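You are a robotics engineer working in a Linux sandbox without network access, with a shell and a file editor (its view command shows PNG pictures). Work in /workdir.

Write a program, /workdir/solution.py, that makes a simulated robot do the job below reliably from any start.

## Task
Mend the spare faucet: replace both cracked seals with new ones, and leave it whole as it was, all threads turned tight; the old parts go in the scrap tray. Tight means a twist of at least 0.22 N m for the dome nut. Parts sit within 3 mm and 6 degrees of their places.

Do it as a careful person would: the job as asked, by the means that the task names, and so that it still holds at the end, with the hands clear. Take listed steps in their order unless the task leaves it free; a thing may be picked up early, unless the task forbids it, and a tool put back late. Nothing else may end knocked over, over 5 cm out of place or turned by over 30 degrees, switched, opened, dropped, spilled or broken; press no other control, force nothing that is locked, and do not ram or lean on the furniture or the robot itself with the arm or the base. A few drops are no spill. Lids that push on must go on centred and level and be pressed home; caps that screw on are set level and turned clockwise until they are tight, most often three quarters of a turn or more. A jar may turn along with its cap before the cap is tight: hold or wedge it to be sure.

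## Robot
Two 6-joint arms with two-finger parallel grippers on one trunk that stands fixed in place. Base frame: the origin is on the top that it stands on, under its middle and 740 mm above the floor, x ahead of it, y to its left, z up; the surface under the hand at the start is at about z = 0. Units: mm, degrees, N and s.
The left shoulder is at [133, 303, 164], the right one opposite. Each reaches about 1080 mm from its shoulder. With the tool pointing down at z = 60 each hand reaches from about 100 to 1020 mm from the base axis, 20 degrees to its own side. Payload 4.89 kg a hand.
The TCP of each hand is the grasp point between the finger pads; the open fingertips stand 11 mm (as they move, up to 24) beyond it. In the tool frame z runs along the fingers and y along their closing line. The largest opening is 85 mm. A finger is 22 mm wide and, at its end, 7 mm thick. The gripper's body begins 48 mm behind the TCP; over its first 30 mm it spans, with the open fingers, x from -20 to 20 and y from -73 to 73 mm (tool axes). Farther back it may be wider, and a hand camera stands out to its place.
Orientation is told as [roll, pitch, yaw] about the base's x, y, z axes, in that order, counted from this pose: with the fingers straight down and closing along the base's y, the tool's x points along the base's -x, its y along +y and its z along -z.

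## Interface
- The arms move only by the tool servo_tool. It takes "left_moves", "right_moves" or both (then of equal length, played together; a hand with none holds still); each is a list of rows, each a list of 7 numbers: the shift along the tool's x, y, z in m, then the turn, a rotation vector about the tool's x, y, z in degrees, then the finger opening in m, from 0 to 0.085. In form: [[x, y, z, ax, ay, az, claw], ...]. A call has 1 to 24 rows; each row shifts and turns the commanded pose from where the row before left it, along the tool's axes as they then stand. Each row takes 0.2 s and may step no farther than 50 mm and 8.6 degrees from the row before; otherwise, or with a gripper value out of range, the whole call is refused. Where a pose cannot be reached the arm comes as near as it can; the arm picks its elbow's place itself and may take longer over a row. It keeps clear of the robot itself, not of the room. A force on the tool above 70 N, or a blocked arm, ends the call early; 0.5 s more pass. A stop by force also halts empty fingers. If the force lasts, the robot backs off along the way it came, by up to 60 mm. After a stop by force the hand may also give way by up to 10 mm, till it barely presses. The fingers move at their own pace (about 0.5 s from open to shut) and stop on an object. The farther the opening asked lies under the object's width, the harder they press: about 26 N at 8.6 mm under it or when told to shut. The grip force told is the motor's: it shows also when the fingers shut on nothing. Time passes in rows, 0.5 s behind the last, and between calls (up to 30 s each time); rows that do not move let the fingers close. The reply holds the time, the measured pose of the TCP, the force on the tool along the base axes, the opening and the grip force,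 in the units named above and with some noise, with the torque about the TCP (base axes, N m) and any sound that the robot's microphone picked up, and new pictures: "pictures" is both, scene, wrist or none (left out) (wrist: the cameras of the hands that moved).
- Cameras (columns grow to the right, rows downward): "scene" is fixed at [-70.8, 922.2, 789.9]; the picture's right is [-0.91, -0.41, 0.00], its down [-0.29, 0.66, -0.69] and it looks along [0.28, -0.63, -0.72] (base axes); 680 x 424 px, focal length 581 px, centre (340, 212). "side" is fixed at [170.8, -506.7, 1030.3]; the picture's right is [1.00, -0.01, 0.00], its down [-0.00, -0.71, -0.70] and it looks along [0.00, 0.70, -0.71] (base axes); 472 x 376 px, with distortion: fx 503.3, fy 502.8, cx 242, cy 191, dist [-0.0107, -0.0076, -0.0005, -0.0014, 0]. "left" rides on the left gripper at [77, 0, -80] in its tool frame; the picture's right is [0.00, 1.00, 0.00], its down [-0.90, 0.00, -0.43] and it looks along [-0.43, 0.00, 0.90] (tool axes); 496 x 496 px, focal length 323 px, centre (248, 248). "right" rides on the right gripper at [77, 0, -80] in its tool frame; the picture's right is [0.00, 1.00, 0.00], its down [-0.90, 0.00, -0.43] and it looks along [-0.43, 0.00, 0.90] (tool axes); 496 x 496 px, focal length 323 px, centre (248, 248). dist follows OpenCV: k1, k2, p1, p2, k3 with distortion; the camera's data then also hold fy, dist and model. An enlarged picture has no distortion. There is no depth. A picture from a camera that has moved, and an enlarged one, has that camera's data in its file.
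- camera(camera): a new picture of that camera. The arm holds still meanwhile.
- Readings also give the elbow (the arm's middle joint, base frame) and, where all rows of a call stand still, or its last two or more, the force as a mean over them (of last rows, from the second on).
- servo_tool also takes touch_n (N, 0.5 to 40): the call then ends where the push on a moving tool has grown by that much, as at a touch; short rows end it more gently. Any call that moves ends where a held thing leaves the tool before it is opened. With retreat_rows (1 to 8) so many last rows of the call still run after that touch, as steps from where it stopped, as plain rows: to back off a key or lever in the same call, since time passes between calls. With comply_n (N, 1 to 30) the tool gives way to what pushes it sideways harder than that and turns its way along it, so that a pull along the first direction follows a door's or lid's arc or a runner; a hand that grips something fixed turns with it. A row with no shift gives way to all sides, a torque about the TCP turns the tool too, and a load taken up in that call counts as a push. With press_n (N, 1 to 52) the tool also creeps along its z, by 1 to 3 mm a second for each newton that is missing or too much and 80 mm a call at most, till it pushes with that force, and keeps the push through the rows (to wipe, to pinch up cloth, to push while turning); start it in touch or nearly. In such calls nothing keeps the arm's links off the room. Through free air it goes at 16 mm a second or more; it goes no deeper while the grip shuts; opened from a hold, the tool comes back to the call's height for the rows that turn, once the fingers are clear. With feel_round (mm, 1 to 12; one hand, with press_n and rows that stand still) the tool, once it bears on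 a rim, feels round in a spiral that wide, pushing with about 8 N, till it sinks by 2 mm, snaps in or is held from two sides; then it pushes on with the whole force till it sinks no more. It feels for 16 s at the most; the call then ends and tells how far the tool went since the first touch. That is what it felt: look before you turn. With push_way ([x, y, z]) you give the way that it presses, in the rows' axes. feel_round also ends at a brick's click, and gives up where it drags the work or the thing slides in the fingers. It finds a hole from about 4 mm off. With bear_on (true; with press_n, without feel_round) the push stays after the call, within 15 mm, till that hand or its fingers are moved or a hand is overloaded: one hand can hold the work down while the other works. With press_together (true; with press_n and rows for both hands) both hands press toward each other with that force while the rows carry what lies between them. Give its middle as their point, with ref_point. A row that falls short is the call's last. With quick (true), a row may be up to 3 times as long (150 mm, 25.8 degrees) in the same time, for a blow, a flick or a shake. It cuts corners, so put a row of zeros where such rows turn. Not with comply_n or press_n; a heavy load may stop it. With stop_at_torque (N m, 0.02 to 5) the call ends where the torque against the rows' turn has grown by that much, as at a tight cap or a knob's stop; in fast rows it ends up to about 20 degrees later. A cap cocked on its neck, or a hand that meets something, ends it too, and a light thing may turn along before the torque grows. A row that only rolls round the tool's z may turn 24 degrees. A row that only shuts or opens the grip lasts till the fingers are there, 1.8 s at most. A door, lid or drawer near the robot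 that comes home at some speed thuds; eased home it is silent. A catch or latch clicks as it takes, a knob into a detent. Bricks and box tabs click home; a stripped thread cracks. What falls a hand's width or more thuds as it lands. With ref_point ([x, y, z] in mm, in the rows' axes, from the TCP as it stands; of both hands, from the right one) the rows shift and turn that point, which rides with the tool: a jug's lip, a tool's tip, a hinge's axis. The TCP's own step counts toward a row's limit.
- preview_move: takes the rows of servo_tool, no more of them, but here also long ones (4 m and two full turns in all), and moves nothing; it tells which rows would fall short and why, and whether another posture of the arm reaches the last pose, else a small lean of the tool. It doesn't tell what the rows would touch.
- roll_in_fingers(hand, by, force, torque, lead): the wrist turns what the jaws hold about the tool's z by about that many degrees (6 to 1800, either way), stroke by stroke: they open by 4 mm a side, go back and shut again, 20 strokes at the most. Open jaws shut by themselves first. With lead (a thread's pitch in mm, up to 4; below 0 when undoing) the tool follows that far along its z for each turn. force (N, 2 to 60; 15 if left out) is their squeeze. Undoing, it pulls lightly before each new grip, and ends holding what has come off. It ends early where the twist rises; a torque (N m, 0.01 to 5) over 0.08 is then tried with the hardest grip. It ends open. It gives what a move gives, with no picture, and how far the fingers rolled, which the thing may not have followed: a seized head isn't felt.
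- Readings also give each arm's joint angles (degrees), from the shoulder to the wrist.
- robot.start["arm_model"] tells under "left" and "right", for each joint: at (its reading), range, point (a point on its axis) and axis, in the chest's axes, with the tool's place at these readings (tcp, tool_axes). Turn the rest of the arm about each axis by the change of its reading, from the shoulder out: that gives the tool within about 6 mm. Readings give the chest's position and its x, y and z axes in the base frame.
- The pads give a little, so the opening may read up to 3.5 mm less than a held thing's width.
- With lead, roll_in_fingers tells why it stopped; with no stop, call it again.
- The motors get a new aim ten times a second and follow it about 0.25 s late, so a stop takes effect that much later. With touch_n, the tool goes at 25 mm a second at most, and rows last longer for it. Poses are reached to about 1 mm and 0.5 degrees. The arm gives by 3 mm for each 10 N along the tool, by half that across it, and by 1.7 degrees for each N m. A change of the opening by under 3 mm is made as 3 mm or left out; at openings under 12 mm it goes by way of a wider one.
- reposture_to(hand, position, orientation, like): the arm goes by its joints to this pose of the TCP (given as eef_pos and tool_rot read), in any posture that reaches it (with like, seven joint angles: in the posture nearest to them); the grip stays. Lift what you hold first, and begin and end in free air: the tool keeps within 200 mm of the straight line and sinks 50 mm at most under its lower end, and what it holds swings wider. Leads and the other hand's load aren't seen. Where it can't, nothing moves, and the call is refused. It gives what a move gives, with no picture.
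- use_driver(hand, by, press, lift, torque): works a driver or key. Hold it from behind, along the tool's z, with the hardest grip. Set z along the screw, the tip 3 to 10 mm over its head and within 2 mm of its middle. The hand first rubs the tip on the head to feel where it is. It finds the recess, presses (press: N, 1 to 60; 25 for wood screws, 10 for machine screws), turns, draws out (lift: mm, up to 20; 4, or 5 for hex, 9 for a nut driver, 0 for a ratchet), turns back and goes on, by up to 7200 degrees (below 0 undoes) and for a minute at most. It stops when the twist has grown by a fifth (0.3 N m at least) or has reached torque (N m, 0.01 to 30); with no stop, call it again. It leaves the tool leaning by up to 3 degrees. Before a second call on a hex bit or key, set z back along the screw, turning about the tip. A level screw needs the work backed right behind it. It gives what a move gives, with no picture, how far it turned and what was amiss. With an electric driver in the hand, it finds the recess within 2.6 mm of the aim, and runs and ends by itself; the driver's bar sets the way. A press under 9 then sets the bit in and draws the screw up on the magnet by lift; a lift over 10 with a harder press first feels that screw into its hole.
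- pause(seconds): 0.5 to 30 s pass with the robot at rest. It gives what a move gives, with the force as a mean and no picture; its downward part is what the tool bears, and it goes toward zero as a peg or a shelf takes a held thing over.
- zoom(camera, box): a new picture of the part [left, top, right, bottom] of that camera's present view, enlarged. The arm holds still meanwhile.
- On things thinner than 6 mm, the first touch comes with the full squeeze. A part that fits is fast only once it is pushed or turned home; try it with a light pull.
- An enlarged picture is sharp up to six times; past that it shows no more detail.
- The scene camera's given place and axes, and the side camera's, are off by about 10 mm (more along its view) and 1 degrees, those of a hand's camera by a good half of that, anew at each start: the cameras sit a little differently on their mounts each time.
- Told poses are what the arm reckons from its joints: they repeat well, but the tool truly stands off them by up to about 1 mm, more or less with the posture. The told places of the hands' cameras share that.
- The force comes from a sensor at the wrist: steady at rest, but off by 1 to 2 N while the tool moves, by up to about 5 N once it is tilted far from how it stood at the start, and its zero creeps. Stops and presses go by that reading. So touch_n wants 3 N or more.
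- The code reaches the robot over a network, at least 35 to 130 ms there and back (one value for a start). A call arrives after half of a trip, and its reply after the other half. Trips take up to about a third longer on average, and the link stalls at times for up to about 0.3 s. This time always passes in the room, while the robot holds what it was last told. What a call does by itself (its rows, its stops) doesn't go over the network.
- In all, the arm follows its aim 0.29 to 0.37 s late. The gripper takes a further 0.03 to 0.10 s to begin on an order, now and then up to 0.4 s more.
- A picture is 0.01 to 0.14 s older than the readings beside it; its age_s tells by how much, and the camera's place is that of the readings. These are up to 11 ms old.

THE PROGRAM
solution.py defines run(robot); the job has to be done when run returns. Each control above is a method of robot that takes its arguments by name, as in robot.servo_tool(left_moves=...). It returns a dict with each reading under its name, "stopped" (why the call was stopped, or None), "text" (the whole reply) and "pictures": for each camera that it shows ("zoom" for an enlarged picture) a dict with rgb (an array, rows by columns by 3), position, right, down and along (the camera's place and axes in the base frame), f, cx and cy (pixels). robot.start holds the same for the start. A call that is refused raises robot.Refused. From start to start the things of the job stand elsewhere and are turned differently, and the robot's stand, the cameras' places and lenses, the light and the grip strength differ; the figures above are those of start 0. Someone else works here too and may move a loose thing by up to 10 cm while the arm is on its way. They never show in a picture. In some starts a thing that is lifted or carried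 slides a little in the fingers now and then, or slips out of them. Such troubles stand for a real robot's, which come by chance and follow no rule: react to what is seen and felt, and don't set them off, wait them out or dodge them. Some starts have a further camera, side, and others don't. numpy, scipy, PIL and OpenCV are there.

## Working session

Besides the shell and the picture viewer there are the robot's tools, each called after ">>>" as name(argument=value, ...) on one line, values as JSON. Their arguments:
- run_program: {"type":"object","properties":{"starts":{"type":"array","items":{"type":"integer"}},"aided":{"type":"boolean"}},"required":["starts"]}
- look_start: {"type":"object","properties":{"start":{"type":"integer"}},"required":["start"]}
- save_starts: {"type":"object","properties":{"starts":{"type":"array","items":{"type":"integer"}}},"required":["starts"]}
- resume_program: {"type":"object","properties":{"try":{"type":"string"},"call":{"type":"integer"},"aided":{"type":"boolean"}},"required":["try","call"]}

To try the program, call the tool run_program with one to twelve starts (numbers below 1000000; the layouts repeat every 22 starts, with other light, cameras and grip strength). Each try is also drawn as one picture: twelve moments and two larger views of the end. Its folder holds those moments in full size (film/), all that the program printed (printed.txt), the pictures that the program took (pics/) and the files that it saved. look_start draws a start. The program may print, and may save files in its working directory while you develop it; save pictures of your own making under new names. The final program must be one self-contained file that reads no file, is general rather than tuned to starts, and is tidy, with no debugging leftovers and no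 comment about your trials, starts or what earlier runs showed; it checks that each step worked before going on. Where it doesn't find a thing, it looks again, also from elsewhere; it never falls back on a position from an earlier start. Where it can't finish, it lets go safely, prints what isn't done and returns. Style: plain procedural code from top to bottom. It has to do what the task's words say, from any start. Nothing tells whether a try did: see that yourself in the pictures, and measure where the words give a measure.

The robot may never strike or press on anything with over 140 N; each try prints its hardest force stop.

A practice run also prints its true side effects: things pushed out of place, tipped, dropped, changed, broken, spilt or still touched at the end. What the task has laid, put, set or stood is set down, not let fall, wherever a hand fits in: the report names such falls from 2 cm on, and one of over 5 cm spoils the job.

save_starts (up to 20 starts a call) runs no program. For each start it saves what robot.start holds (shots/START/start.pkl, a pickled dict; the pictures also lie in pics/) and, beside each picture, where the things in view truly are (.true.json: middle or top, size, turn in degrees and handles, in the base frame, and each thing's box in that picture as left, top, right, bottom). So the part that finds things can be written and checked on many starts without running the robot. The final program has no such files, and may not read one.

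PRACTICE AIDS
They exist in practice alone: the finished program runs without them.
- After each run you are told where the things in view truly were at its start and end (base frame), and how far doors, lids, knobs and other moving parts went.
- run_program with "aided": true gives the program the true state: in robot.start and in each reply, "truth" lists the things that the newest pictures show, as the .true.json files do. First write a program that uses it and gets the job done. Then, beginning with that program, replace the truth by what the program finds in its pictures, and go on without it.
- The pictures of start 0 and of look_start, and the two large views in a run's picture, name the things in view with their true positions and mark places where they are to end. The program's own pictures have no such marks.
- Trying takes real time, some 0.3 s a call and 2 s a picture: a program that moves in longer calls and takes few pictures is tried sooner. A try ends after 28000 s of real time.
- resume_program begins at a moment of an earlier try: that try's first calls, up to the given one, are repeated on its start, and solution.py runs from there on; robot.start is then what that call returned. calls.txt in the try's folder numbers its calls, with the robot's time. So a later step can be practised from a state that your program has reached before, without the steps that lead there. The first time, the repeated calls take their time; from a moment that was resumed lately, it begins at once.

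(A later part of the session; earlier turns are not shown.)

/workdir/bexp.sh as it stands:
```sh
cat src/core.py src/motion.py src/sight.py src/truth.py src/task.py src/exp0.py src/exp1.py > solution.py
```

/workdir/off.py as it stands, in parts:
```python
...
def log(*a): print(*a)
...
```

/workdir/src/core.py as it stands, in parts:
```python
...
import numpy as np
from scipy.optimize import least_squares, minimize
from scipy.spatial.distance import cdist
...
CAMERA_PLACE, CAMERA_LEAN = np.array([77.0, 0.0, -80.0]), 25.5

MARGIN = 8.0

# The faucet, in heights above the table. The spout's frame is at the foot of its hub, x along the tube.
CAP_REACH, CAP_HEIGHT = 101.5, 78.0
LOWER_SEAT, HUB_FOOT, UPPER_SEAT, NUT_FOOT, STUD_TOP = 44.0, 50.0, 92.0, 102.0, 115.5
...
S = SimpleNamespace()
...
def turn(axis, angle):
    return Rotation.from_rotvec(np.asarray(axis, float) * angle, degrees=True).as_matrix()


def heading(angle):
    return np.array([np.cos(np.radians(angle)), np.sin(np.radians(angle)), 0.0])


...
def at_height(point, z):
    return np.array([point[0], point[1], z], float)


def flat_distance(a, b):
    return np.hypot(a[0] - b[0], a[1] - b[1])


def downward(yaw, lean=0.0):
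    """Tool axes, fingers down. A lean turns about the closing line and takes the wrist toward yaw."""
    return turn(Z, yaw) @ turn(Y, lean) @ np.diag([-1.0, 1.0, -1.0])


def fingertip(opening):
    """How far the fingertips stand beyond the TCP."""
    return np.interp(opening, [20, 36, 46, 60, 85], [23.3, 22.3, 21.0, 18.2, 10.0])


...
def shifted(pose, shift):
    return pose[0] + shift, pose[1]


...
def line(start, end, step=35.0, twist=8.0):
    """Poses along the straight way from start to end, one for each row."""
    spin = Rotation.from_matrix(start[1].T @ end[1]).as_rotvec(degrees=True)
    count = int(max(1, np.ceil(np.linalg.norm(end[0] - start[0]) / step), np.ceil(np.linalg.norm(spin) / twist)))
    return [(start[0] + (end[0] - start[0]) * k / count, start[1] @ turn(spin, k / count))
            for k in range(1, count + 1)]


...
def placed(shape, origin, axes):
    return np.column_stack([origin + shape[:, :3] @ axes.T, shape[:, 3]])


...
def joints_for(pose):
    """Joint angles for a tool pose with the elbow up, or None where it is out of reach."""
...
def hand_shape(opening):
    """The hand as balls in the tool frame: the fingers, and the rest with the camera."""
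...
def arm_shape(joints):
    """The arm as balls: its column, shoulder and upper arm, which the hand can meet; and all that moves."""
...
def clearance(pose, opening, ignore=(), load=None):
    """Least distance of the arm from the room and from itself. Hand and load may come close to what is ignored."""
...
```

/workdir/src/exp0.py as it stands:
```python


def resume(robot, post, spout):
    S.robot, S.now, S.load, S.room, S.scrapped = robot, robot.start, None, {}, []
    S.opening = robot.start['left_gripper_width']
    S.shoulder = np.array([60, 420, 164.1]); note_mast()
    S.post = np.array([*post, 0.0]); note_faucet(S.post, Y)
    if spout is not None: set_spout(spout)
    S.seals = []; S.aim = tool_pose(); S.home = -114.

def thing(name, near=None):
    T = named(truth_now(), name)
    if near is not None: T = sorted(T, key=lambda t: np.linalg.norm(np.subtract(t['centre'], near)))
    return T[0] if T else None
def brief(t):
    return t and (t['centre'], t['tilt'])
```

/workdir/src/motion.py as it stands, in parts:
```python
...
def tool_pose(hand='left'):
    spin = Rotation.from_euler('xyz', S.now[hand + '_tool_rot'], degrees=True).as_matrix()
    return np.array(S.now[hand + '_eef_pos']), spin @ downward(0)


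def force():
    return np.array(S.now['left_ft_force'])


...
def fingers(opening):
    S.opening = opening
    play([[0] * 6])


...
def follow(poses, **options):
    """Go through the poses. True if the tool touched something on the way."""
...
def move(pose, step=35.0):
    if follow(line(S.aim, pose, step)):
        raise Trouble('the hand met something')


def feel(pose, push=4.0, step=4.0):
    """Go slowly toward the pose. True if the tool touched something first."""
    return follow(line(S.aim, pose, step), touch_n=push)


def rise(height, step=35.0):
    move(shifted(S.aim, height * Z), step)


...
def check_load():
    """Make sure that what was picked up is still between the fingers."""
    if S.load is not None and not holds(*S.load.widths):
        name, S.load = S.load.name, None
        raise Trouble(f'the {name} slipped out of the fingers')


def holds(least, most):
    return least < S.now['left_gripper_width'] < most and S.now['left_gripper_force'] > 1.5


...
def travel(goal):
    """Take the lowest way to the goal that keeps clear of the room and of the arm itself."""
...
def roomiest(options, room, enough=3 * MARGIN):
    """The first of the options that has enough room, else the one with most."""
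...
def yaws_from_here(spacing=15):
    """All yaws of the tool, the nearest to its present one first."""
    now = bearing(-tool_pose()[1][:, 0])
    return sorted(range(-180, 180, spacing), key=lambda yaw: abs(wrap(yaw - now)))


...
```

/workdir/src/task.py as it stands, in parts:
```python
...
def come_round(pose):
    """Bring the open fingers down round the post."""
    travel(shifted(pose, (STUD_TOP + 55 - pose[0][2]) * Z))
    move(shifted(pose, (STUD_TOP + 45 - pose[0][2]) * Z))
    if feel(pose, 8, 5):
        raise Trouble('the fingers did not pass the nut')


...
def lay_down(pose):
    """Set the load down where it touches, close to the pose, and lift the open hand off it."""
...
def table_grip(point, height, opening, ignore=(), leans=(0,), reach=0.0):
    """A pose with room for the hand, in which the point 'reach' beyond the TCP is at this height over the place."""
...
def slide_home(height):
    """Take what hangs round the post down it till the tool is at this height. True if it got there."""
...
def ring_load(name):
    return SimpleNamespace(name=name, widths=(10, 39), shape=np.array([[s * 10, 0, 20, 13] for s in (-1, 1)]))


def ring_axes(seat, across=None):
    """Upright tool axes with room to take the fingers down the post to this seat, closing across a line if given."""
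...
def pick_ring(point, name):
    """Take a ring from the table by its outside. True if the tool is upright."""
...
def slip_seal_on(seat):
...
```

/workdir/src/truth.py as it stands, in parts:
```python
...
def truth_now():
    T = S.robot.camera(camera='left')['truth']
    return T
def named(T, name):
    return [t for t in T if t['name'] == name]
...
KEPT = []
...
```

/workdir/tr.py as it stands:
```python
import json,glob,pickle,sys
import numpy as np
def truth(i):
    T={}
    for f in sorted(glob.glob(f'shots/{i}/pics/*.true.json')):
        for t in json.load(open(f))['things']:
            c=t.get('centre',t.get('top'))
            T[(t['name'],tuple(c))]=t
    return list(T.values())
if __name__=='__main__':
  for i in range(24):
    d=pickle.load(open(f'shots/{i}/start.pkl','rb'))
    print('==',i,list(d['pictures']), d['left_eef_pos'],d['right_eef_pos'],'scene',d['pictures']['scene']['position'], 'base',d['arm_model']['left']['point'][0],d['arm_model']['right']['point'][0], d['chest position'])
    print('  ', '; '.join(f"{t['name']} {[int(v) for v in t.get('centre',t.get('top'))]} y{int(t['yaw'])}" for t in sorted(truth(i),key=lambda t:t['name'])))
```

>>> resume_program(try="runs/051_start39", call=192, aided=true)

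```text
start 39: the program crashed; ended at 686 s after 239 calls; force stops 2, the hardest at 70 N; side effects: fix worn1 was dropped, not set down; picture: runs/052_start39/film.png
truly, at the start (base frame, mm): seal middle [140.0, 133.0, 5.0], turned 69.0 degrees; swivel spout middle [226.0, 555.0, 89.0], turned -114.0 degrees; seal middle [390.0, 116.0, 5.0], turned 90.0 degrees; dome nut middle [255.0, 620.0, 115.0], turned -90.0 degrees; cracked seal middle [255.0, 620.0, 97.0], turned -90.0 degrees; fix scrap top [229.0, 354.0, 4.0], turned -56.0 degrees; spares block middle [250.0, 145.0, 10.0], turned -90.0 degrees; vent cap middle [315.0, -75.0, 8.0], turned -90.0 degrees; seedling pot middle [240.0, -115.0, 24.0], turned -90.0 degrees; leaflet middle [564.0, 327.0, 133.0], turned -94.0 degrees; seedling pot middle [313.0, -155.0, 24.0], turned -90.0 degrees
truly, at the end (base frame, mm): seal middle [140.0, 133.0, 5.0], turned 69.0 degrees; swivel spout middle [407.0, 852.0, 28.0], turned -4.0 degrees; seal middle [390.0, 116.0, 5.0], turned 90.0 degrees; dome nut middle [567.0, 709.0, 14.0], turned 21.0 degrees; cracked seal middle [544.0, 626.0, 18.0], turned -146.0 degrees; scrap tray middle [233.0, 356.0, 11.0], turned -55.0 degrees; leaflet middle [564.0, 327.0, 133.0], turned -94.0 degrees; leaflet middle [630.0, -400.0, 133.0], turned -90.0 degrees; seedling pot middle [313.0, -235.0, 24.0], turned -90.0 degrees; propagator trough middle [270.0, -440.0, 30.0], turned -90.0 degrees; seedling pot middle [240.0, -275.0, 24.0], turned -90.0 degrees; pot deck middle [435.0, -225.0, 13.0], turned -90.0 degrees
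35 False 17.2 43.6 [255.0, 620.0, 153.0] [255.4 619.4 176.2] 0
12 False 16.8 43.5 [256.0, 620.0, 150.0] [255.3 619.7 175.4] 0
35 False 16.8 43.5 [255.0, 620.0, 150.0] [255.1 620.  174.7] 1
12 False 16.8 43.5 [256.0, 620.0, 155.0] [255.1 619.7 176. ] 3
35 False 16.8 44.0 [256.0, 620.0, 154.0] [255.  619.9 175. ] 1
12 False 16.8 43.9 [255.0, 619.0, 151.0] [254.8 619.2 176.5] 2
Traceback (most recent call last):
  File "solution.py", line 1151, in run
    lay_down(table_grip(spot, 5, 44, (), (0,), fingertip(18) - 1)); where = spot
    ~~~~~~~~^^^^^^^^^^^^^^^^^^^^^^^^^^^^^^^^^^^^^^^^^^^^^^^^^^^^^^
  File "solution.py", line 647, in lay_down
    travel(shifted(pose, 50 * Z))
    ~~~~~~^^^^^^^^^^^^^^^^^^^^^^^
  File "solution.py", line 354, in travel
    if follow(best):
       ~~~~~~^^^^^^
  File "solution.py", line 281, in follow
    check_load()
    ~~~~~~~~~~^^
  File "solution.py", line 315, in check_load
    raise Trouble(f'the {name} slipped out of the fingers')
<run_path>.Trouble: the old slipped out of the fingers
```

```bash
cd /workdir && grep -B3 -A2 'passed its limit' runs/052_start39/trace.txt | cut -c1-150; tail -3 runs/052_start39/trace.txt | cut -c1-200; grep 'wedge\|let go\|slid\|stack\|regrip' runs/052_start39/trace.txt | tr '\n' ' ' | cut -c1-1500
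```

```text
661.6 p[255.5, 620.1, 67.0] r[-0.1, 0.1, -179.6] F[-0.1, -1.6, 3.2] T[0.05, 0.04, 0.04] w34.6/18.6 q-74.4 e[0.5, 0.3, 1.7] {'touch_n': 5}  | stops so 
# slid to -1.30
# let go at 0.70 34.60
662.9 p[255.5, 619.7, 66.9] r[-0.1, 0.1, -179.5] F[0.3, -1.0, 0.1] T[0.07, 0.06, 0.01] w45.9/0.0 q-74.3 e[0.0, -0.4, -0.1]  stopped in row 1 (left han
663.9 p[255.4, 620.0, 83.4] r[-0.2, 0.1, -179.6] F[-0.2, -0.7, -0.7] T[0.09, -0.03, 0.0] w46.5/0.1 q-74.4 e[-0.1, 0.3, 0.5]   | stops so far: 2, the h
665.0 p[255.4, 620.0, 83.3] r[-0.1, 0.1, -179.6] F[-0.3, -0.7, -0.8] T[0.09, -0.03, -0.01] w28.4/0.0 q-74.4 e[-0.1, 0.3, 0.4]   | stops so far: 2, the
682.5 p[254.8, 619.2, 176.5] r[-0.1, 0.1, 180.0] F[0.2, -0.7, -0.3] T[0.09, 0.03, 0.01] w16.8/43.9 q-74.4 e[-0.2, -0.6, 1.0]   | stops so far: 2, the hardest at 70 N
683.8 p[254.8, 619.4, 176.5] r[-0.2, 0.1, 180.0] F[0.3, -0.7, -0.6] T[0.09, 0.05, 0.0] w16.8/44.1 q-74.4 e[-0.2, -0.4, 1.0]   | stops so far: 2, the hardest at 70 N
685.5 p[371.2, 565.0, 171.7] r[-0.3, -0.2, 180.0] F[0.3, -0.5, 0.1] T[0.05, 0.04, 0.02] w0.0/35.8 q-47.7 e[-8.8, 5.0, 94.4]  stopped in row 5 (left hand): the held thing left the tool; the comman | he
# wedge 26.40 14.10 [-1.0, -4.0, 13.5] False # wedge 26.40 0.10 [0.1, -0.3, 0.4] False # wedge 30.40 0.00 [-0.2, -0.7, 0.1] False # let go at 58.10 30.40 # stack 54.80 # wedge 30.70 25.70 [0.1, -0.3, 0.5] False # wedge 34.60 33.00 [0.3, 0.0, 0.2] False # slid to -0.50 # let go at 1.50 34.60 # stack 54.70 # wedge 33.30 36.70 [0.2, -0.3, 0.9] False # slid to 44.40 # slid to 40.50 # slid to 23.10 # slid to -0.80 # let go at 1.20 34.60 # stack 54.60 # wedge 25.70 12.80 [-0.2, -2.1, 10.8] False # wedge 26.70 1.60 [0.3, -4.2, 2.3] False # wedge 30.00 0.60 [0.6, -1.1, 1.3] False # let go at 57.80 30.00 # stack 54.50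 # wedge 32.00 31.70 [-0.4, -0.6, 1.0] False # wedge 34.60 32.50 [0.0, -0.8, 0.9] False # slid to -1.00 # let go at 1.00 34.60 # stack 54.70 # wedge 30.70 25.10 [0.1, -0.7, 0.8] False # wedge 34.60 30.80 [0.1, -0.9, 0.4] False # slid to -1.30 # let go at 0.70 34.60 # stack 54.70 
```

```bash
cd /workdir && for f in runs/04[78]*/trace.txt; do grep 'wedge\|let go\|slid\|regrip' $f | awk '{printf "%s %s %s; ", $2, $3, ($2=="let"?$5:$4)}'; echo; done
cat > src/exp1.py <<'E'

def look_at_ring(point):
    return min((at_height(t['centre'], 0) for t in named(truth_now(), 'cracked seal')), key=lambda c: flat_distance(c, point))
def put_on(seat, opening):
    axes = ring_axes(seat)
    over = at_height(S.post, STUD_TOP + fingertip(22) + 5), axes
    travel(shifted(over, 35 * Z)); move(over, 18); check_load(); S.load = None
    fingers(opening); a = S.now['left_gripper_width'], S.now['left_gripper_force'], thing('cracked seal', S.aim[0])['centre']
    feel(shifted(over, -16 * Z), 20, 2.5)
    print(' put', opening, a, S.now['left_gripper_width'], S.now['left_gripper_force'], force()[2], thing('cracked seal', S.aim[0])['centre'], end=' | ')
    fingers(30.5)
    if holds(32, 39): slide_home(seat + fingertip(36) + 2)
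    fingers(46); rise(16); move((at_height(S.post, STUD_TOP + 45), axes))
def run(robot):
    resume(robot, (255.0, 619.8), None); S.mount_error = np.zeros(6)
    spot = np.array([380., 560, 0]); where = np.array([350., 526, 0])
    try:
      for k in range(12):
        speed, cmd, rel = (20, 8)[k % 2], (21, 21, 18)[k % 3], (26.5, 28, 29.5, 31)[k % 4]
        pick_ring(where, 'new seal'); put_on(LOWER_SEAT, rel)
        axes = ring_axes(LOWER_SEAT); fingers(46)
        come_round((at_height(S.post, LOWER_SEAT + 0.3 + fingertip(36)), axes))
        fingers(cmd); S.load = ring_load('old')
        move((at_height(S.post, STUD_TOP - 10), axes), 8)
        hit = follow(line(S.aim, (at_height(S.post, STUD_TOP + 60), axes), speed))
        t = thing('cracked seal', S.aim[0]); print(speed, cmd, hit, S.now['left_gripper_width'], S.now['left_gripper_force'], t['centre'], t['tilt'])
        move((at_height(S.post, STUD_TOP + 60), axes))
        lay_down(table_grip(spot, 5, 44, (), (0,), fingertip(18) - 1)); where = spot
    except Trouble as e: print(e)
E
sh bexp.sh
```

```text
wedge 35.30 28.10; let go 2.10; wedge 35.60 28.30; let go 3.40; 
wedge 28.00 10.10; wedge 35.60 26.10; let go 48.60; 
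wedge 34.60 26.60; let go 51.60; wedge 34.60 27.40; let go 1.60; 
wedge 34.00 26.30; slid to 47.20; slid to 44.50; slid to 42.70; slid to 41.20; let go 47.90; slid to 0.90; wedge 32.90 25.60; slid to 1.40; let go 3.40; 


wedge 34.40 42.40; slid to 29.00; slid to -0.20; let go 1.80; slid to 11.60; slid to 0.00; wedge 22.40 4.80; wedge 35.50 41.60; slid to 2.00; let go 4.00; 
wedge 32.80 24.80; slid to -0.70; let go 1.30; slid to 1.20; wedge 34.40 31.30; slid to 0.20; let go 2.20; 
wedge 32.10 23.50; slid to 48.40; slid to -1.80; let go 0.20; slid to 10.40; slid to 0.50; wedge 32.40 25.60; slid to 0.60; let go 2.60; slid to 0.80; regrip 36.00 2.80; 
```

>>> resume_program(try="runs/051_start39", call=192, aided=true)

```text
start 39: the program ran to its end; ended at 372 s after 28 calls; force stops 0; side effects: none; picture: runs/053_start39/film.png
truly, at the start (base frame, mm): seal middle [140.0, 133.0, 5.0], turned 69.0 degrees; swivel spout middle [226.0, 555.0, 89.0], turned -114.0 degrees; seal middle [390.0, 116.0, 5.0], turned 90.0 degrees; dome nut middle [255.0, 620.0, 115.0], turned -90.0 degrees; cracked seal middle [255.0, 620.0, 97.0], turned -90.0 degrees; fix scrap top [229.0, 354.0, 4.0], turned -56.0 degrees; spares block middle [250.0, 145.0, 10.0], turned -90.0 degrees; vent cap middle [315.0, -75.0, 8.0], turned -90.0 degrees; seedling pot middle [240.0, -115.0, 24.0], turned -90.0 degrees; leaflet middle [564.0, 327.0, 133.0], turned -94.0 degrees; seedling pot middle [313.0, -155.0, 24.0], turned -90.0 degrees
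truly, at the end (base frame, mm): seal middle [140.0, 133.0, 5.0], turned 69.0 degrees; swivel spout middle [407.0, 852.0, 28.0], turned -4.0 degrees; seal middle [390.0, 116.0, 5.0], turned 90.0 degrees; dome nut middle [567.0, 709.0, 14.0], turned 21.0 degrees; cracked seal middle [254.0, 343.0, 9.0], turned 61.0 degrees; cracked seal middle [464.0, 677.0, 17.0], turned -79.0 degrees; scrap tray middle [233.0, 356.0, 11.0], turned -55.0 degrees; leaflet middle [564.0, 327.0, 133.0], turned -94.0 degrees; leaflet middle [630.0, -400.0, 133.0], turned -90.0 degrees; seedling pot middle [313.0, -235.0, 24.0], turned -90.0 degrees; propagator trough middle [270.0, -440.0, 30.0], turned -90.0 degrees; seedling pot middle [240.0, -275.0, 24.0], turned -90.0 degrees; spares block middle [250.0, 145.0, 10.0], turned -90.0 degrees; pot deck middle [435.0, -225.0, 13.0], turned -90.0 degrees
 put 26.5 (26.7, 2.2, [255.0, 620.0, 118.0]) 26.4 0.1 0.4 [255.0, 620.0, 49.0] | 20 21 False 20.8 7.4 [255.0, 620.0, 150.0] 1
the old slipped out of the fingers
```

```bash
cd /workdir && cat > src/exp1.py <<'E'

def look_at_ring(point):
    return min((at_height(t['centre'], 0) for t in named(truth_now(), 'cracked seal')), key=lambda c: flat_distance(c, point))
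def off():
    t = thing('cracked seal', S.aim[0]); return round(t['centre'][2] - tool_pose()[0][2] + fingertip(S.now['left_gripper_width']), 1), t['tilt'], S.now['left_gripper_width'], S.now['left_gripper_force']
def run(robot):
    resume(robot, (255.0, 619.8), None); S.mount_error = np.zeros(6)
    spot = np.array([380., 560, 0]); where = np.array([350., 526, 0])
    try:
      for k in range(15):
        speed, cmd = ((3, 0), (3, 21), (3, 24), (1, 21), (1, 24))[k % 5]
        pick_ring(where, 'new seal'); a = off()[0]; slip_seal_on(LOWER_SEAT)
        axes = ring_axes(LOWER_SEAT); fingers(46)
        come_round((at_height(S.post, LOWER_SEAT + 0.3 + fingertip(36)), axes))
        fingers(cmd); S.load = ring_load('old')
        move((at_height(S.post, STUD_TOP + 10), axes), 8); b = off()[0]
        hit = follow(line(S.aim, (at_height(S.post, STUD_TOP + 30), axes), speed))
        move((at_height(S.post, STUD_TOP + 55), axes)); c = off()
        if cmd > 21: fingers(20.5)
        pose = table_grip(spot, 5, 44, (), (0,), fingertip(18) - 1); travel(shifted(pose, 50 * Z))
        print(speed, cmd, hit, a, b, *c, '|', *off())
        lay_down(pose); where = spot
    except Trouble as e: print(speed, cmd, b, c, e)
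E
sh bexp.sh
```

```text
(no output)
```

>>> resume_program(try="runs/051_start39", call=192, aided=true)

```text
start 39: the program ran to its end; ended at 699 s after 248 calls; force stops 0; side effects: none; picture: runs/054_start39/film.png
truly, at the start (base frame, mm): seal middle [140.0, 133.0, 5.0], turned 69.0 degrees; swivel spout middle [226.0, 555.0, 89.0], turned -114.0 degrees; seal middle [390.0, 116.0, 5.0], turned 90.0 degrees; dome nut middle [255.0, 620.0, 115.0], turned -90.0 degrees; cracked seal middle [255.0, 620.0, 97.0], turned -90.0 degrees; fix scrap top [229.0, 354.0, 4.0], turned -56.0 degrees; spares block middle [250.0, 145.0, 10.0], turned -90.0 degrees; vent cap middle [315.0, -75.0, 8.0], turned -90.0 degrees; seedling pot middle [240.0, -115.0, 24.0], turned -90.0 degrees; leaflet middle [564.0, 327.0, 133.0], turned -94.0 degrees; seedling pot middle [313.0, -155.0, 24.0], turned -90.0 degrees
truly, at the end (base frame, mm): seal middle [140.0, 133.0, 5.0], turned 69.0 degrees; swivel spout middle [407.0, 852.0, 28.0], turned -4.0 degrees; seal middle [390.0, 116.0, 5.0], turned 90.0 degrees; dome nut middle [567.0, 709.0, 14.0], turned 21.0 degrees; cracked seal middle [254.0, 343.0, 9.0], turned 61.0 degrees; cracked seal middle [255.0, 619.0, 95.0], turned -76.0 degrees; fix scrap top [233.0, 356.0, 4.0], turned -55.0 degrees; scrap tray middle [233.0, 356.0, 11.0], turned -55.0 degrees; leaflet middle [564.0, 327.0, 133.0], turned -94.0 degrees; leaflet middle [630.0, -400.0, 133.0], turned -90.0 degrees; seedling pot middle [313.0, -235.0, 24.0], turned -90.0 degrees; propagator trough middle [270.0, -440.0, 30.0], turned -90.0 degrees; seedling pot middle [240.0, -275.0, 24.0], turned -90.0 degrees; spares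 block middle [250.0, 145.0, 10.0], turned -90.0 degrees; pot deck middle [435.0, -225.0, 13.0], turned -90.0 degrees
3 0 False 4.4 3.8 0.8 0 17.2 42.9 | 0.7 0 17.2 44.0
3 21 False 4.1 4.4 -1.7 1 22.4 4.2 | -1.9 1 22.4 3.9
3 24 False 4.2 4.1 2.3 1 24.8 2.2 | 0.0 1 21.4 6.3
1 21 False 3.1 4.3 2.7 1 22.4 4.1 | 2.9 1 22.4 4.9
1 24 4.6 (np.float64(-52.4), 13, 25.1, 0.2) the old slipped out of the fingers
```

```bash
cd /workdir && cat > src/sight.py <<'E'


# ---------------------------------------------------------------- looking

def camera_frame(view, error=None):
    """Place and axes of the hand camera at a view, set right by the error of its mount."""
    error = S.mount_error if error is None else error
    return view.place + view.axes @ error[:3], view.axes @ turn(error[3:], 1)


def project(view, points, error=None):
    """Pixels (column + i row) at which a view shows points, and pixels to the mm there."""
    place, axes = camera_frame(view, error)
    local = (points - place) @ axes
    scale = view.focal / np.maximum(local[..., 2], 1.0)
    return (local[..., 0] + 1j * local[..., 1]) * scale + view.centre, scale


def unproject(view, pixel, height):
    place, axes = camera_frame(view)
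    ray = axes @ [(pixel - view.centre).real, (pixel - view.centre).imag, view.focal]
    return place + ray * (height - place[2]) / ray[2]


def sample(image, pixels, order=1):
    return map_coordinates(image, [pixels.imag, pixels.real], order=order)


def blurred(image, width):
    return gaussian_filter(image, width, axes=(0, 1))


def take_view():
    reply = S.robot.camera(camera='left')
    KEPT.append(dict(picture=reply['pictures']['left'], pose=tool_pose(), opening=S.now['left_gripper_width'], truth=reply.get('truth')))  # DEV
    return view_of(reply['pictures']['left'], tool_pose(), S.now['left_gripper_width'])


def view_of(picture, pose, opening):
    """A picture with its log colours, the part that the arm leaves free, and its edges (angles doubled)."""
    view = SimpleNamespace(place=np.array(picture['position']), focal=picture['f'],
                           axes=np.column_stack([picture['right'], picture['down'], picture['along']]),
                           centre=picture['cx'] + 1j * picture['cy'] - (0.5 + 0.5j),
                           light=blurred(np.log(picture['rgb'] + 20.0), 0.8))
    joints = joints_for(pose)
    own = [placed(hand_shape(opening)[0] + [0, 0, 0, 4], *pose), placed(hand_shape(opening)[1][:4], *pose)]
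    own = np.vstack(own + ([] if joints is None else [arm_shape(joints)[0]]))
    view.free = np.ones(view.light.shape[:2])
    for pixel, scale, radius in zip(*project(view, own[:, :3]), own[:, 3]):
        if scale < 10:
            cv2.circle(view.free, (int(pixel.real), int(pixel.imag)), int(radius * scale), 0, -1)
    slope = np.gradient(view.light, axis=1) + 1j * np.gradient(view.light, axis=0)
    power = (np.abs(slope) ** 2).sum(axis=2)
    view.edges = view.free * (slope ** 2).sum(axis=2) / (power + EDGE_K * np.quantile(power, 0.3))
    return view


EDGE_K = 20


def view_pose(target, distance, yaw, tilt):
    axes = downward(yaw, CAMERA_LEAN + tilt)
    return target - axes @ (CAMERA_PLACE + distance * turn(Y, -CAMERA_LEAN)[:, 2]), axes


def look_at(target, distance, yaws=None, tilts=(0, 15, -15, 30, -30), swing_limit=180):
    """Take the camera to a place with room from which it sees the target, and take a view."""
    def room(pose):
        free = clearance(pose, S.opening, load=S.load and S.load.shape)
        return free if free < 0 or -joints_for(pose)[0] < swing_limit else 0
    travel(roomiest([view_pose(target, distance, yaw, tilt) for tilt in tilts for yaw in yaws or yaws_from_here(30)],
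                    room))
    return take_view()


# ---------------------------------------------------------------- outlines

def wire(corners, spacing, radius=0.0):
    """An outline along the corners: rows of point, direction, and the offset of a rod's flank."""
    rows = []
    for a, b in zip(np.array(corners, float), np.array(corners[1:], float)):
        count = max(1, round(np.linalg.norm(b - a) / spacing))
        rows += [[*(a + (b - a) * (k + 0.5) / count), *(b - a) / np.linalg.norm(b - a), flank]
                 for k in range(count) for flank in {radius, -radius}]
    return np.array(rows)


def circle(radius, height, count=24):
    return np.array([[*(radius * heading(angle) + height * Z), *heading(angle + 90), 0]
                     for angle in np.arange(count) * 360 / count])


def turned(outline, axes, shift=np.zeros(3)):
    return np.column_stack([outline[:, :3] @ axes.T + shift, outline[:, 3:6] @ axes.T, outline[:, 6]])


def match(view, edges, outline, origins, order=1):
    """How well the edges of a view follow the outline at each of the origins, from 0 to 1."""
    points = origins[..., None, :] + outline[:, :3]
    pixels, scale = project(view, points)
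    way = project(view, points + outline[:, 3:6])[0] - pixels
    way /= np.abs(way) + 1e-9
    return -(sample(edges, pixels + 1j * way * scale * outline[:, 6], order) * way.conj() ** 2).real.mean(axis=-1)


def search(views, outline, centre, reach, step, yaws=(0,), count=4):
    """The best few places and yaws of an outline within reach of the centre."""
    span = np.arange(-reach, reach + 1, step)
    origins = centre + np.array([[x, y, 0] for x in span for y in span])
    scores = np.zeros((len(yaws), len(origins)))
    for view in views:
        edges = blurred(view.edges, 0.5 * step * view.focal / (view.place[2] - centre[2]))
        seen = sample(view.free, project(view, origins + outline[:, :3].mean(axis=0))[0], 0) > 0
        for row, yaw in zip(scores, yaws):
            row[seen] += match(view, edges, turned(outline, turn(Z, yaw)), origins[seen], 0)
    found = []
    for _ in range(count):
        row, column = np.unravel_index(scores.argmax(), scores.shape)
        found.append(refine(views, outline, origins[column], yaws[row], step / 2, turning=len(yaws) > 1))
        scores[:, np.linalg.norm(origins - origins[column], axis=1) < 3 * step] = 0
    return sorted(found, key=lambda fit: -fit.score)


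def refine(views, outline, origin, yaw, step=2.0, turning=True):
    """Shift and turn an outline to where it fits best."""
    fields = [blurred(view.edges, 0.8) for view in views]
    lever = np.degrees(turning / np.linalg.norm(outline[:, :2], axis=1).mean())

    def scores(change):
        return [match(view, edges, turned(outline, turn(Z, yaw + lever * change[2])), origin + change * [1, 1, 0])
                for view, edges in zip(views, fields)]
    change = minimize(lambda change: -sum(scores(change)), np.zeros(3), method='Nelder-Mead',
                      options=dict(initial_simplex=step * (np.eye(4, 3) - 0.25), xatol=0.1, fatol=0.01)).x
    return SimpleNamespace(origin=origin + change * [1, 1, 0], yaw=yaw + lever * change[2], score=np.mean(scores(change)),
                           scores=np.array(scores(change)))


# ---------------------------------------------------------------- the faucet

def cap_spots(view):
    """Pixels of the small blue spots of a view, and of the small red ones."""
    size = CAP_RADIUS * view.focal / np.linalg.norm(view.place - unproject(view, view.centre, CAP_HEIGHT))
    found = []
    for colour, least in (([-1, 0, 1], 0.04), ([1, -1, 0], 0.12)):
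        tint = view.light @ colour
        wide = blurred(tint, 1.5 * size)
        spot = (blurred(tint, 0.6 * size) - wide) * view.free
        pixels = []
        for row, column in np.argwhere((spot == maximum_filter(spot, int(3 * size))) & (spot > least)):
            rows, columns = np.indices(tint.shape)
            away = np.hypot(rows - row, columns - column)
            level = (np.median(tint[away < 0.6 * size]) + np.median(tint[abs(away - 1.7 * size) < 1])) / 2
            inside = (away < 1.5 * size) & (tint > level)
            if 0.4 < inside.sum() / (np.pi * size ** 2) < 1.6:
                pixels.append((columns + 1j * rows)[inside].mean())
        found.append(pixels)
    return found


def spot_faucet(views):
    """The middle of the blue and red cap that lie at the right distance in most views, and the way to the red one."""
    pairs = np.array([[unproject(view, blue, CAP_HEIGHT), unproject(view, red, CAP_HEIGHT)]
                      for view in views for blue, red in product(*cap_spots(view))]).reshape(-1, 2, 3)
    pairs = pairs[np.abs(np.linalg.norm(pairs[:, 1] - pairs[:, 0], axis=1) - 2 * CAP_REACH) < 12]
    alike = cdist(pairs.reshape(-1, 6), pairs.reshape(-1, 6)) < 28
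    if len(pairs) == 0 or alike.sum(axis=1).max() < 2:
        return None
    return pairs[alike[alike.sum(axis=1).argmax()]].mean(axis=0)


def adjust(views, caps):
    """The places of the two caps and the error of the camera's mount that fit all views best."""
    spots = [cap_spots(view) for view in views]
    guess = np.append(S.mount_error, caps)
    for gate in (16, 4):
        sights = []
        for (view, found), cap in product(zip(views, spots), (0, 1)):
            pixel, scale = project(view, guess[6:].reshape(2, 3)[cap], guess[:6])
            sights += [(view, cap, spot) for spot in found[cap] if abs(spot - pixel) < gate * scale]

        def misfit(x):
            misses = np.array([project(view, x[6:].reshape(2, 3)[cap], x[:6])[0] - spot for view, cap, spot in sights])
            return np.concatenate([misses.real, misses.imag, x[:3] / 15, x[3:6] / 1.5, (x[8::3] - CAP_HEIGHT) / 2])
        fit = least_squares(misfit, guess, loss='soft_l1', f_scale=0.5)
        guess = fit.x
    log('adjust', len(sights), guess, np.abs(fit.fun[:-8]).mean())  # DEV
    return guess[:6], guess[6:].reshape(2, 3), len(sights)
E
python - <<'E'
p='/workdir/src/core.py'; s=open(p).read()
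s=s.replace("from scipy.optimize","from scipy.ndimage import gaussian_filter, map_coordinates, maximum_filter\nfrom scipy.optimize")
s=s.replace("CAP_REACH, CAP_HEIGHT = 101.5, 78.0","CAP_REACH, CAP_HEIGHT, CAP_RADIUS = 101.5, 78.0, 6.5")
open(p,'w').write(s)
E
cat > vis.py <<'E'
exec(open('off.py').read()); exec(open('src/sight.py').read())
import glob, time
def load(run):
    K=pickle.load(open(f'{run}/views.pkl','rb')); S.mount_error=np.zeros(6); S.shoulder=np.array([60,420,164.1])
    return K,[view_of(k['picture'],k['pose'],k['opening']) for k in K]
RUNS=sorted(f[:-10] for f in glob.glob('runs/05*/views.pkl'))
def things(K,name): return list({tuple(t.get('centre',t.get('top'))):t for k in K for t in named(k['truth'],name)}.values())
E
cat > t4.py <<'E'
exec(open('vis.py').read())
for run in RUNS:
    K,V=load(run); t=time.time(); caps=spot_faucet(V[:7]); post=things(K[:7],'dome nut')[0]['centre']
    print(run[5:], caps.mean(0)[:2]-post[:2], end=' '); n=14 if len(V)==14 and '050' in run else 11
    m,caps,n=adjust(V[:n],caps); print('     ',caps.mean(0)[:2]-post[:2], round(time.time()-t,1)); np.save(run+'/mount.npy',m)
E
python t4.py
```

```text
050_start19 [-180.9 -511.5] adjust 3 [  0.    0.   -3.5   0.1  -0.1   0.3  33.8  16.9  78.  113.2 200.5  77.9] 0.016506863861642056
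      [-181.5 -511.3] 6.9
050_start3 [-18.4 -91.5] adjust 6 [  2.7   6.4   9.4  -0.8  -0.8  -2.1 245.7 508.9  77.4 240.6 323.   78. ] 0.3798961731147236
      [ -11.9 -104.1] 6.9
050_start30 [-1.3  2.4] adjust 16 [ -0.8   1.8  -0.4   0.2  -0.5   0.7 255.8 421.2  77.8 255.4 621.5  77.3] 0.3218707960735585
      [0.6 1.4] 6.2
050_start34 [  13.  -100.5] adjust 4 [  1.5   0.4   1.1   0.2   0.1  -0.6 254.  518.2  78.  278.6 324.4  78. ] 0.013160120680801413
      [ 11.3 -98.7] 7.8
050_start43 [ -34.3 -119.6] adjust 5 [-20.3   2.1 -13.7  -0.2   2.4   0.7 231.2 504.   77.5 212.8 297.5  79.1] 0.2502496207344832
      [ -33.  -119.2] 7.4
051_start24 [ -34.1 -246.4] adjust 6 [ 11.   16.9   6.7   3.   -0.3  -1.2 245.1 377.5  78.  193.3 183.8  85.8] 0.5391369232328417
      [ -35.8 -239.4] 5.4
051_start25 [ -17.2 -106.1] adjust 9 [  5.9  -9.4  10.2  -0.7   0.3  -0.1 243.2 514.8  81.  235.3 331.   79.2] 0.8594860803469294
      [-15.7 -97.1] 5.8
051_start28 [  49.3 -213.5] adjust 5 [ -4.   -9.7   6.4   0.1   1.1   2.3 256.2 494.8  74.2 351.4 325.5  78.3] 0.44966128775840275
      [  48.8 -209.8] 5.4
051_start33 [ -16.5 -234.6] adjust 5 [ -5.8   4.9   0.5  -0.1   1.2   0.7 242.4 485.4  78.  242.5 286.4  77.5] 0.05842179783456416
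      [ -12.5 -234.1] 5.3
051_start36 [ 23.3 -25.9] adjust 6 [ 11.9  12.7 -10.    0.2  -2.1  -1.6 255.3 595.3  78.7 310.8 390.2  77.3] 0.49277407363481157
      [ 28.  -27.2] 5.1
051_start39 [  -3.  -215.3] adjust 6 [ 26.4   0.8 -10.   -1.9  -4.   -1.  268.4 504.4  68.7 259.1 298.   78. ] 0.37958904989649395
      [   8.8 -218.8] 7.8
```

```bash
cd /workdir && python - <<'E'
p='src/sight.py'; s=open(p).read()
old=s[s.index("def cap_spots"):s.index("def spot_faucet")]
new='''def cap_spots(view, colour):
    """Pixels of the spots of a cap's size that have more of a colour than all round them, and by how much."""
    size = CAP_RADIUS * view.focal / np.linalg.norm(view.place - unproject(view, view.centre, CAP_HEIGHT))
    tint = (view.light @ colour).astype(np.float32)
    span = np.arange(-int(1.8 * size), int(1.8 * size) + 1)
    offsets = span + 1j * span[:, None]
    smooth = blurred(tint, 0.4 * size)
    excess = (smooth - cv2.dilate(smooth, (abs(abs(offsets) - 1.7 * size) < 0.7).astype(np.uint8))) * view.free
    spots = []
    for row, column in np.argwhere((excess == maximum_filter(excess, len(span))) & (excess > 0.03)):
        pixels = column + 1j * row + offsets[abs(offsets) < 1.5 * size]
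        inside = sample(tint, pixels) > smooth[row, column] - 0.6 * excess[row, column]
        if inside.any():
            spots.append((pixels[inside].mean(), excess[row, column]))
    return spots


'''
s=s.replace(old,new); open(p,'w').write(s)
E
cat > t4.py <<'E'
exec(open('vis.py').read())
for run in RUNS:
    K,V=load(run); post=np.array(things(K[:7],'dome nut')[0]['centre']); n=14 if len(V)==14 and '050' in run else 11
    for colour,dy in (([-1,0,1],-101.5),([-1,-1,2],-101.5),([1,-1,0],101.5)):
        true=[];false=[]
        for v in V[:n]:
            px,sc=project(v,at_height(post+dy*Y,78)); sp=cap_spots(v,np.array(colour)/max(colour))
            vis=sample(v.free,np.array([px]))[0]>0.5
            t=[e for p,e in sp if abs(p-px)<10*sc]; false+=[e for p,e in sp if abs(p-px)>=10*sc]
            if vis: true.append(max(t,default=0))
        if dy<0 and colour[1]==0: print(run[9:],end=' ')
        print((np.array(true)*100).round().astype(int),len(false),(np.sort(false)[::-1][:4]*100).round().astype(int),end=' | ')
    print()
E
python t4.py
```

```text
start19 [ 0 36  0  0  0  0 34 27 43  0 44 41 47] 128 [69 52 49 43] | [ 0 30  0  0  0  0 29 24 36  0 35 35 39] 91 [51 42 40 35] | [ 0  0 76 66 75 54 68 62 66] 109 [65 58 46 41] | 
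start3 [43 36 50 33 57 39  8 42 33] 131 [29 23 20 20] | [35 30 42 28 46 33 10 35 28] 95 [22 20 18 15] | [72 56 59 52 77 65 83 65] 127 [46 40 38 36] | 
start30 [54 44 49 39 57 51  9 42 43] 86 [77 29 21 20] | [43 37 41 31 47 41 10 35 37] 60 [59 23 17 16] | [67 53 60 49 77 67 80 60] 82 [39 34 33 23] | 
start34 [55 43 48 38 60 49 13 40 46] 92 [25 19 19 18] | [44 36 40 31 49 41 12 34 38] 67 [19 17 15 14] | [63 51 58 25 75 65 79 59] 71 [24 18 15 15] | 
start43 [ 0 26  0  0 54 35 13 40 40] 85 [48 42 35 19] | [ 0 22  0  0 44 29 13 34 34] 67 [39 35 28 16] | [66 48  0  0 75 64 80 57] 100 [58 35 33 30] | 
start24 [47 52 33 33 49 38  4 40 36] 149 [29 20 18 18] | [38 43 28 26 40 32  5 33 30] 107 [22 15 15 12] | [65 52 57 35 78 65 80 61] 97 [29 22 22 21] | 
start25 [56 40  0  0  0 47  9 59  0] 113 [57 45 42 40] | [45 33  0  0  0 39 10 49  0] 84 [47 36 36 33] | [67  0  0  0  0  0 79 59] 116 [77 68 65 57] | 
start28 [56 49 45 57 70 55 11 68 65] 93 [65 19 17 14] | [46 41 38 44 56 46 12 55 53] 69 [46 13 13 10] | [63 54 77 65 77 67] 89 [40 34 32 21] | 
start33 [52 36 51 44 56 22 50 18 37 50] 79 [27 19 13 12] | [43 30 42 35 46 18 41 17 32 41] 48 [21 16 11 10] | [71  0 80 67 82 73] 82 [67 30 27 22] | 
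start36 [ 0 34  0  0  0 41 12  0  0] 84 [60 46 46 43] | [ 0 29  0  0  0 34 12  0  0] 55 [49 38 37 36] | [62 49  0  0  0  0 81  0] 72 [77 63 59 57] | 
start39 [49 32 34 37 52 30 12 40 47] 140 [21 17 16 15] | [40 27 29 29 42 26 12 33 39] 114 [16 14 14 12] | [73 63 81 69 82 72] 116 [38 37 32 27] | 
```

```bash
cd /workdir && python - <<'E'
p='src/sight.py'; s=open(p).read()
s=s.replace("(excess > 0.03)","(excess > 0.16)").replace("""            spots.append((pixels[inside].mean(), excess[row, column]))""","""            spots.append(pixels[inside].mean())""").replace(" than all round them, and by how much."," than all round them.")
s=s.replace("for view in views for blue, red in product(*cap_spots(view))]","for view in views for blue, red in product(cap_spots(view, BLUE), cap_spots(view, RED))]")
s=s.replace("spots = [cap_spots(view) for view in views]","spots = [(cap_spots(view, BLUE), cap_spots(view, RED)) for view in views]")
s=s.replace("pairs.reshape(-1, 6)) < 28","pairs.reshape(-1, 6)) < 45").replace("for gate in (16, 4)","for gate in (22, 8, 3)")
s=s.replace("    log('adjust'","    0 and log('adjust'")
open(p,'w').write(s)
p='src/core.py'; s=open(p).read()
s=s.replace("MARGIN = 8.0\n","MARGIN = 8.0\nBLUE, RED = np.array([-1.0, 0.0, 1.0]), np.array([1.0, -1.0, 0.0])\n")
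open(p,'w').write(s)
E
cat > t4.py <<'E'
exec(open('vis.py').read())
for run in RUNS:
    K,V=load(run); t=time.time(); caps=spot_faucet(V[:7]); post=things(K[:7],'dome nut')[0]['centre']
    print(run[5:], caps.mean(0)[:2]-post[:2], end=' '); n=14 if len(V)==14 and '050' in run else 11
    m,c,k=adjust(V[:7],caps); print(k,m,c.mean(0)[:2]-post[:2],end=' ')
    m,caps,n=adjust(V[:n],caps); print('|',n,m,caps.mean(0)[:2]-post[:2],caps[:,2],np.linalg.norm(caps[1]-caps[0]).round(1), round(time.time()-t,1)); np.save(run+'/mount.npy',m)
E
python t4.py
```

```text
050_start19 [-10.    0.3] 8 [ 5.4 -0.9 -0.  -0.7  0.5  0.8] [-0.4  0.5] | 22 [ 2.9  0.8  1.6 -0.5  0.8  0.7] [-0.2  0.4] [76.9 76.3] 200.4 0.9
050_start3 [0.7 1.9] 9 [-3.1  3.8  7.2  0.2 -0.1  0.5] [ 2.  -1.1] | 15 [-1.2  4.7  7.7  0.3 -0.4  0.4] [ 1.5 -0.9] [76.4 76.3] 200.4 0.6
050_start30 [2.2 3.3] 9 [-2.   1.  -0.3  0.1 -0.3  0.8] [0.6 2.1] | 16 [-1.2  1.7 -0.2  0.2 -0.4  0.7] [0.5 1.5] [77.3 77. ] 200.2 0.6
050_start34 [2.8 1.5] 8 [-2.7 -1.4  7.1  0.3 -0.3  0. ] [-0.8 -0.1] | 15 [-2.1 -0.5  7.7  0.3 -0.4 -0. ] [-0.4 -0.2] [77.4 77. ] 199.8 0.6
050_start43 [-5.9  4.6] 9 [ 1.   5.1  2.  -0.4 -0.3  0.5] [0.2 0.6] | 16 [ 0.1  4.8  1.6 -0.5 -0.2  0.4] [0.1 0.1] [77.1 76.9] 199.6 0.7
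051_start24 [ 3.  -0.6] 9 [ 1.8 -0.8 -2.5  0.2 -0.2 -0. ] [0.4 0.9] | 16 [ 0.6 -2.  -3.2  0.  -0.1 -0.1] [0.  0.3] [77.6 76.5] 200.0 0.9
051_start25 [ 0.7 -9.2] 10 [ 2.4  1.4 -9.8  0.4  0.7  0.3] [ 0.4 -0.5] | 17 [ 3.9  2.5 -8.9  0.5  0.6  0.3] [ 0.8 -0.1] [76.7 76.2] 199.9 1.1
051_start28 [2.2 2. ] 8 [-4.3 -2.  -6.8 -0.6 -0.1 -0.3] [-0.8 -2.1] | 15 [-7.6  1.4 -4.8 -0.2  0.4 -0.3] [-0.2 -1.2] [76.4 76.4] 200.3 0.6
051_start33 [ 0.3 -7.8] 8 [ 3.7 -0.6  0.9  0.5  0.   0.1] [ 0.4 -1.8] | 16 [ 3.6 -0.4  1.3  0.5  0.1  0.1] [ 0.7 -1.5] [76.9 76.3] 199.9 0.7
051_start36 [2.4 7.1] 8 [-9.4  2.7  8.1 -0.1 -0.   0.6] [-0.7 -0.2] | 15 [-9.4  3.   8.3 -0.1 -0.   0.5] [-0.5 -0.3] [77.  76.6] 199.7 0.7
051_start39 [ 3.3 -3.8] 7 [ 0.9 -0.2 -5.2  0.3 -0.  -0.5] [ 2. -1.] | 14 [ 0.8 -1.4 -6.4  0.1 -0.1 -0.5] [ 1.1 -0.8] [77.1 76.3] 200.5 0.6
```

```bash
cd /workdir && sed -i 's/CAP_REACH, CAP_HEIGHT, CAP_RADIUS = 101.5, 78.0, 6.5/CAP_REACH, CAP_HEIGHT, CAP_RADIUS = 100.0, 76.7, 6.5/' src/core.py && cat >> vis.py <<'E'
def loadc(run):
    K,V=load(run); S.mount_error=np.load(run+'/mount.npy'); return K,V
def cen(t): return np.array(t.get('centre',t.get('top')),float)
def draw(v,outline,origin,yaw,im=None):
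    if im is None: im=np.clip(np.exp(v.light)-20,0,255).astype(np.uint8)[...,::-1].copy()
    o=turned(outline,turn(Z,yaw),origin); px,sc=project(v,o[:,:3]); w=project(v,o[:,:3]+o[:,3:6])[0]-px; w/=abs(w); px=px+1j*w*sc*o[:,6]
    for p in px:
        if abs(p)<2000: cv2.circle(im,(int(round(p.real)),int(round(p.imag))),1,(0,255,0),-1)
    return im
E
cat > t4.py <<'E'
exec(open('vis.py').read())
def face(p): return wire([[-p[0],p[1],p[2]],[p[0],p[1],p[2]],[p[0],p[3],p[4]],[-p[0],p[3],p[4]],[-p[0],p[1],p[2]]],20)
D=[]
for run in RUNS[:6]:
    K,V=loadc(run); lf=max(things(K,'leaflet'),key=lambda t:t['centre'][1]); D.append((V[:7],at_height(cen(lf),0),lf['yaw']))
p=np.array([210,-95,2,70,265.])
for blur in (5,2.5,1):
    F=[[blurred(v.edges,blur) for v in V] for V,_,_ in D]
    f=lambda p:-sum(match(v,e,turned(face(p),turn(Z,yaw)),c) for (V,c,yaw),E in zip(D,F) for v,e in zip(V,E))
    r=minimize(f,p,method='Nelder-Mead',options=dict(initial_simplex=p+3*blur*(np.eye(6,5)-.15),xatol=.3,fatol=.01)); p=r.x; print(p,r.fun/len(D))
V,c,yaw=D[1]
cv2.imwrite('pics/m1.png',np.hstack([draw(V[k],face(p),c,yaw) for k in (2,3,5)]))
E
python t4.py
```

```text
[211.  -98.1  -0.6  49.3 268.5] -0.8297558486385409
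[209.  -98.2   3.6  47.7 268.1] -0.9623450900622296
[210.  -96.9   6.4  46.9 269.2] -1.0671724254971715
```

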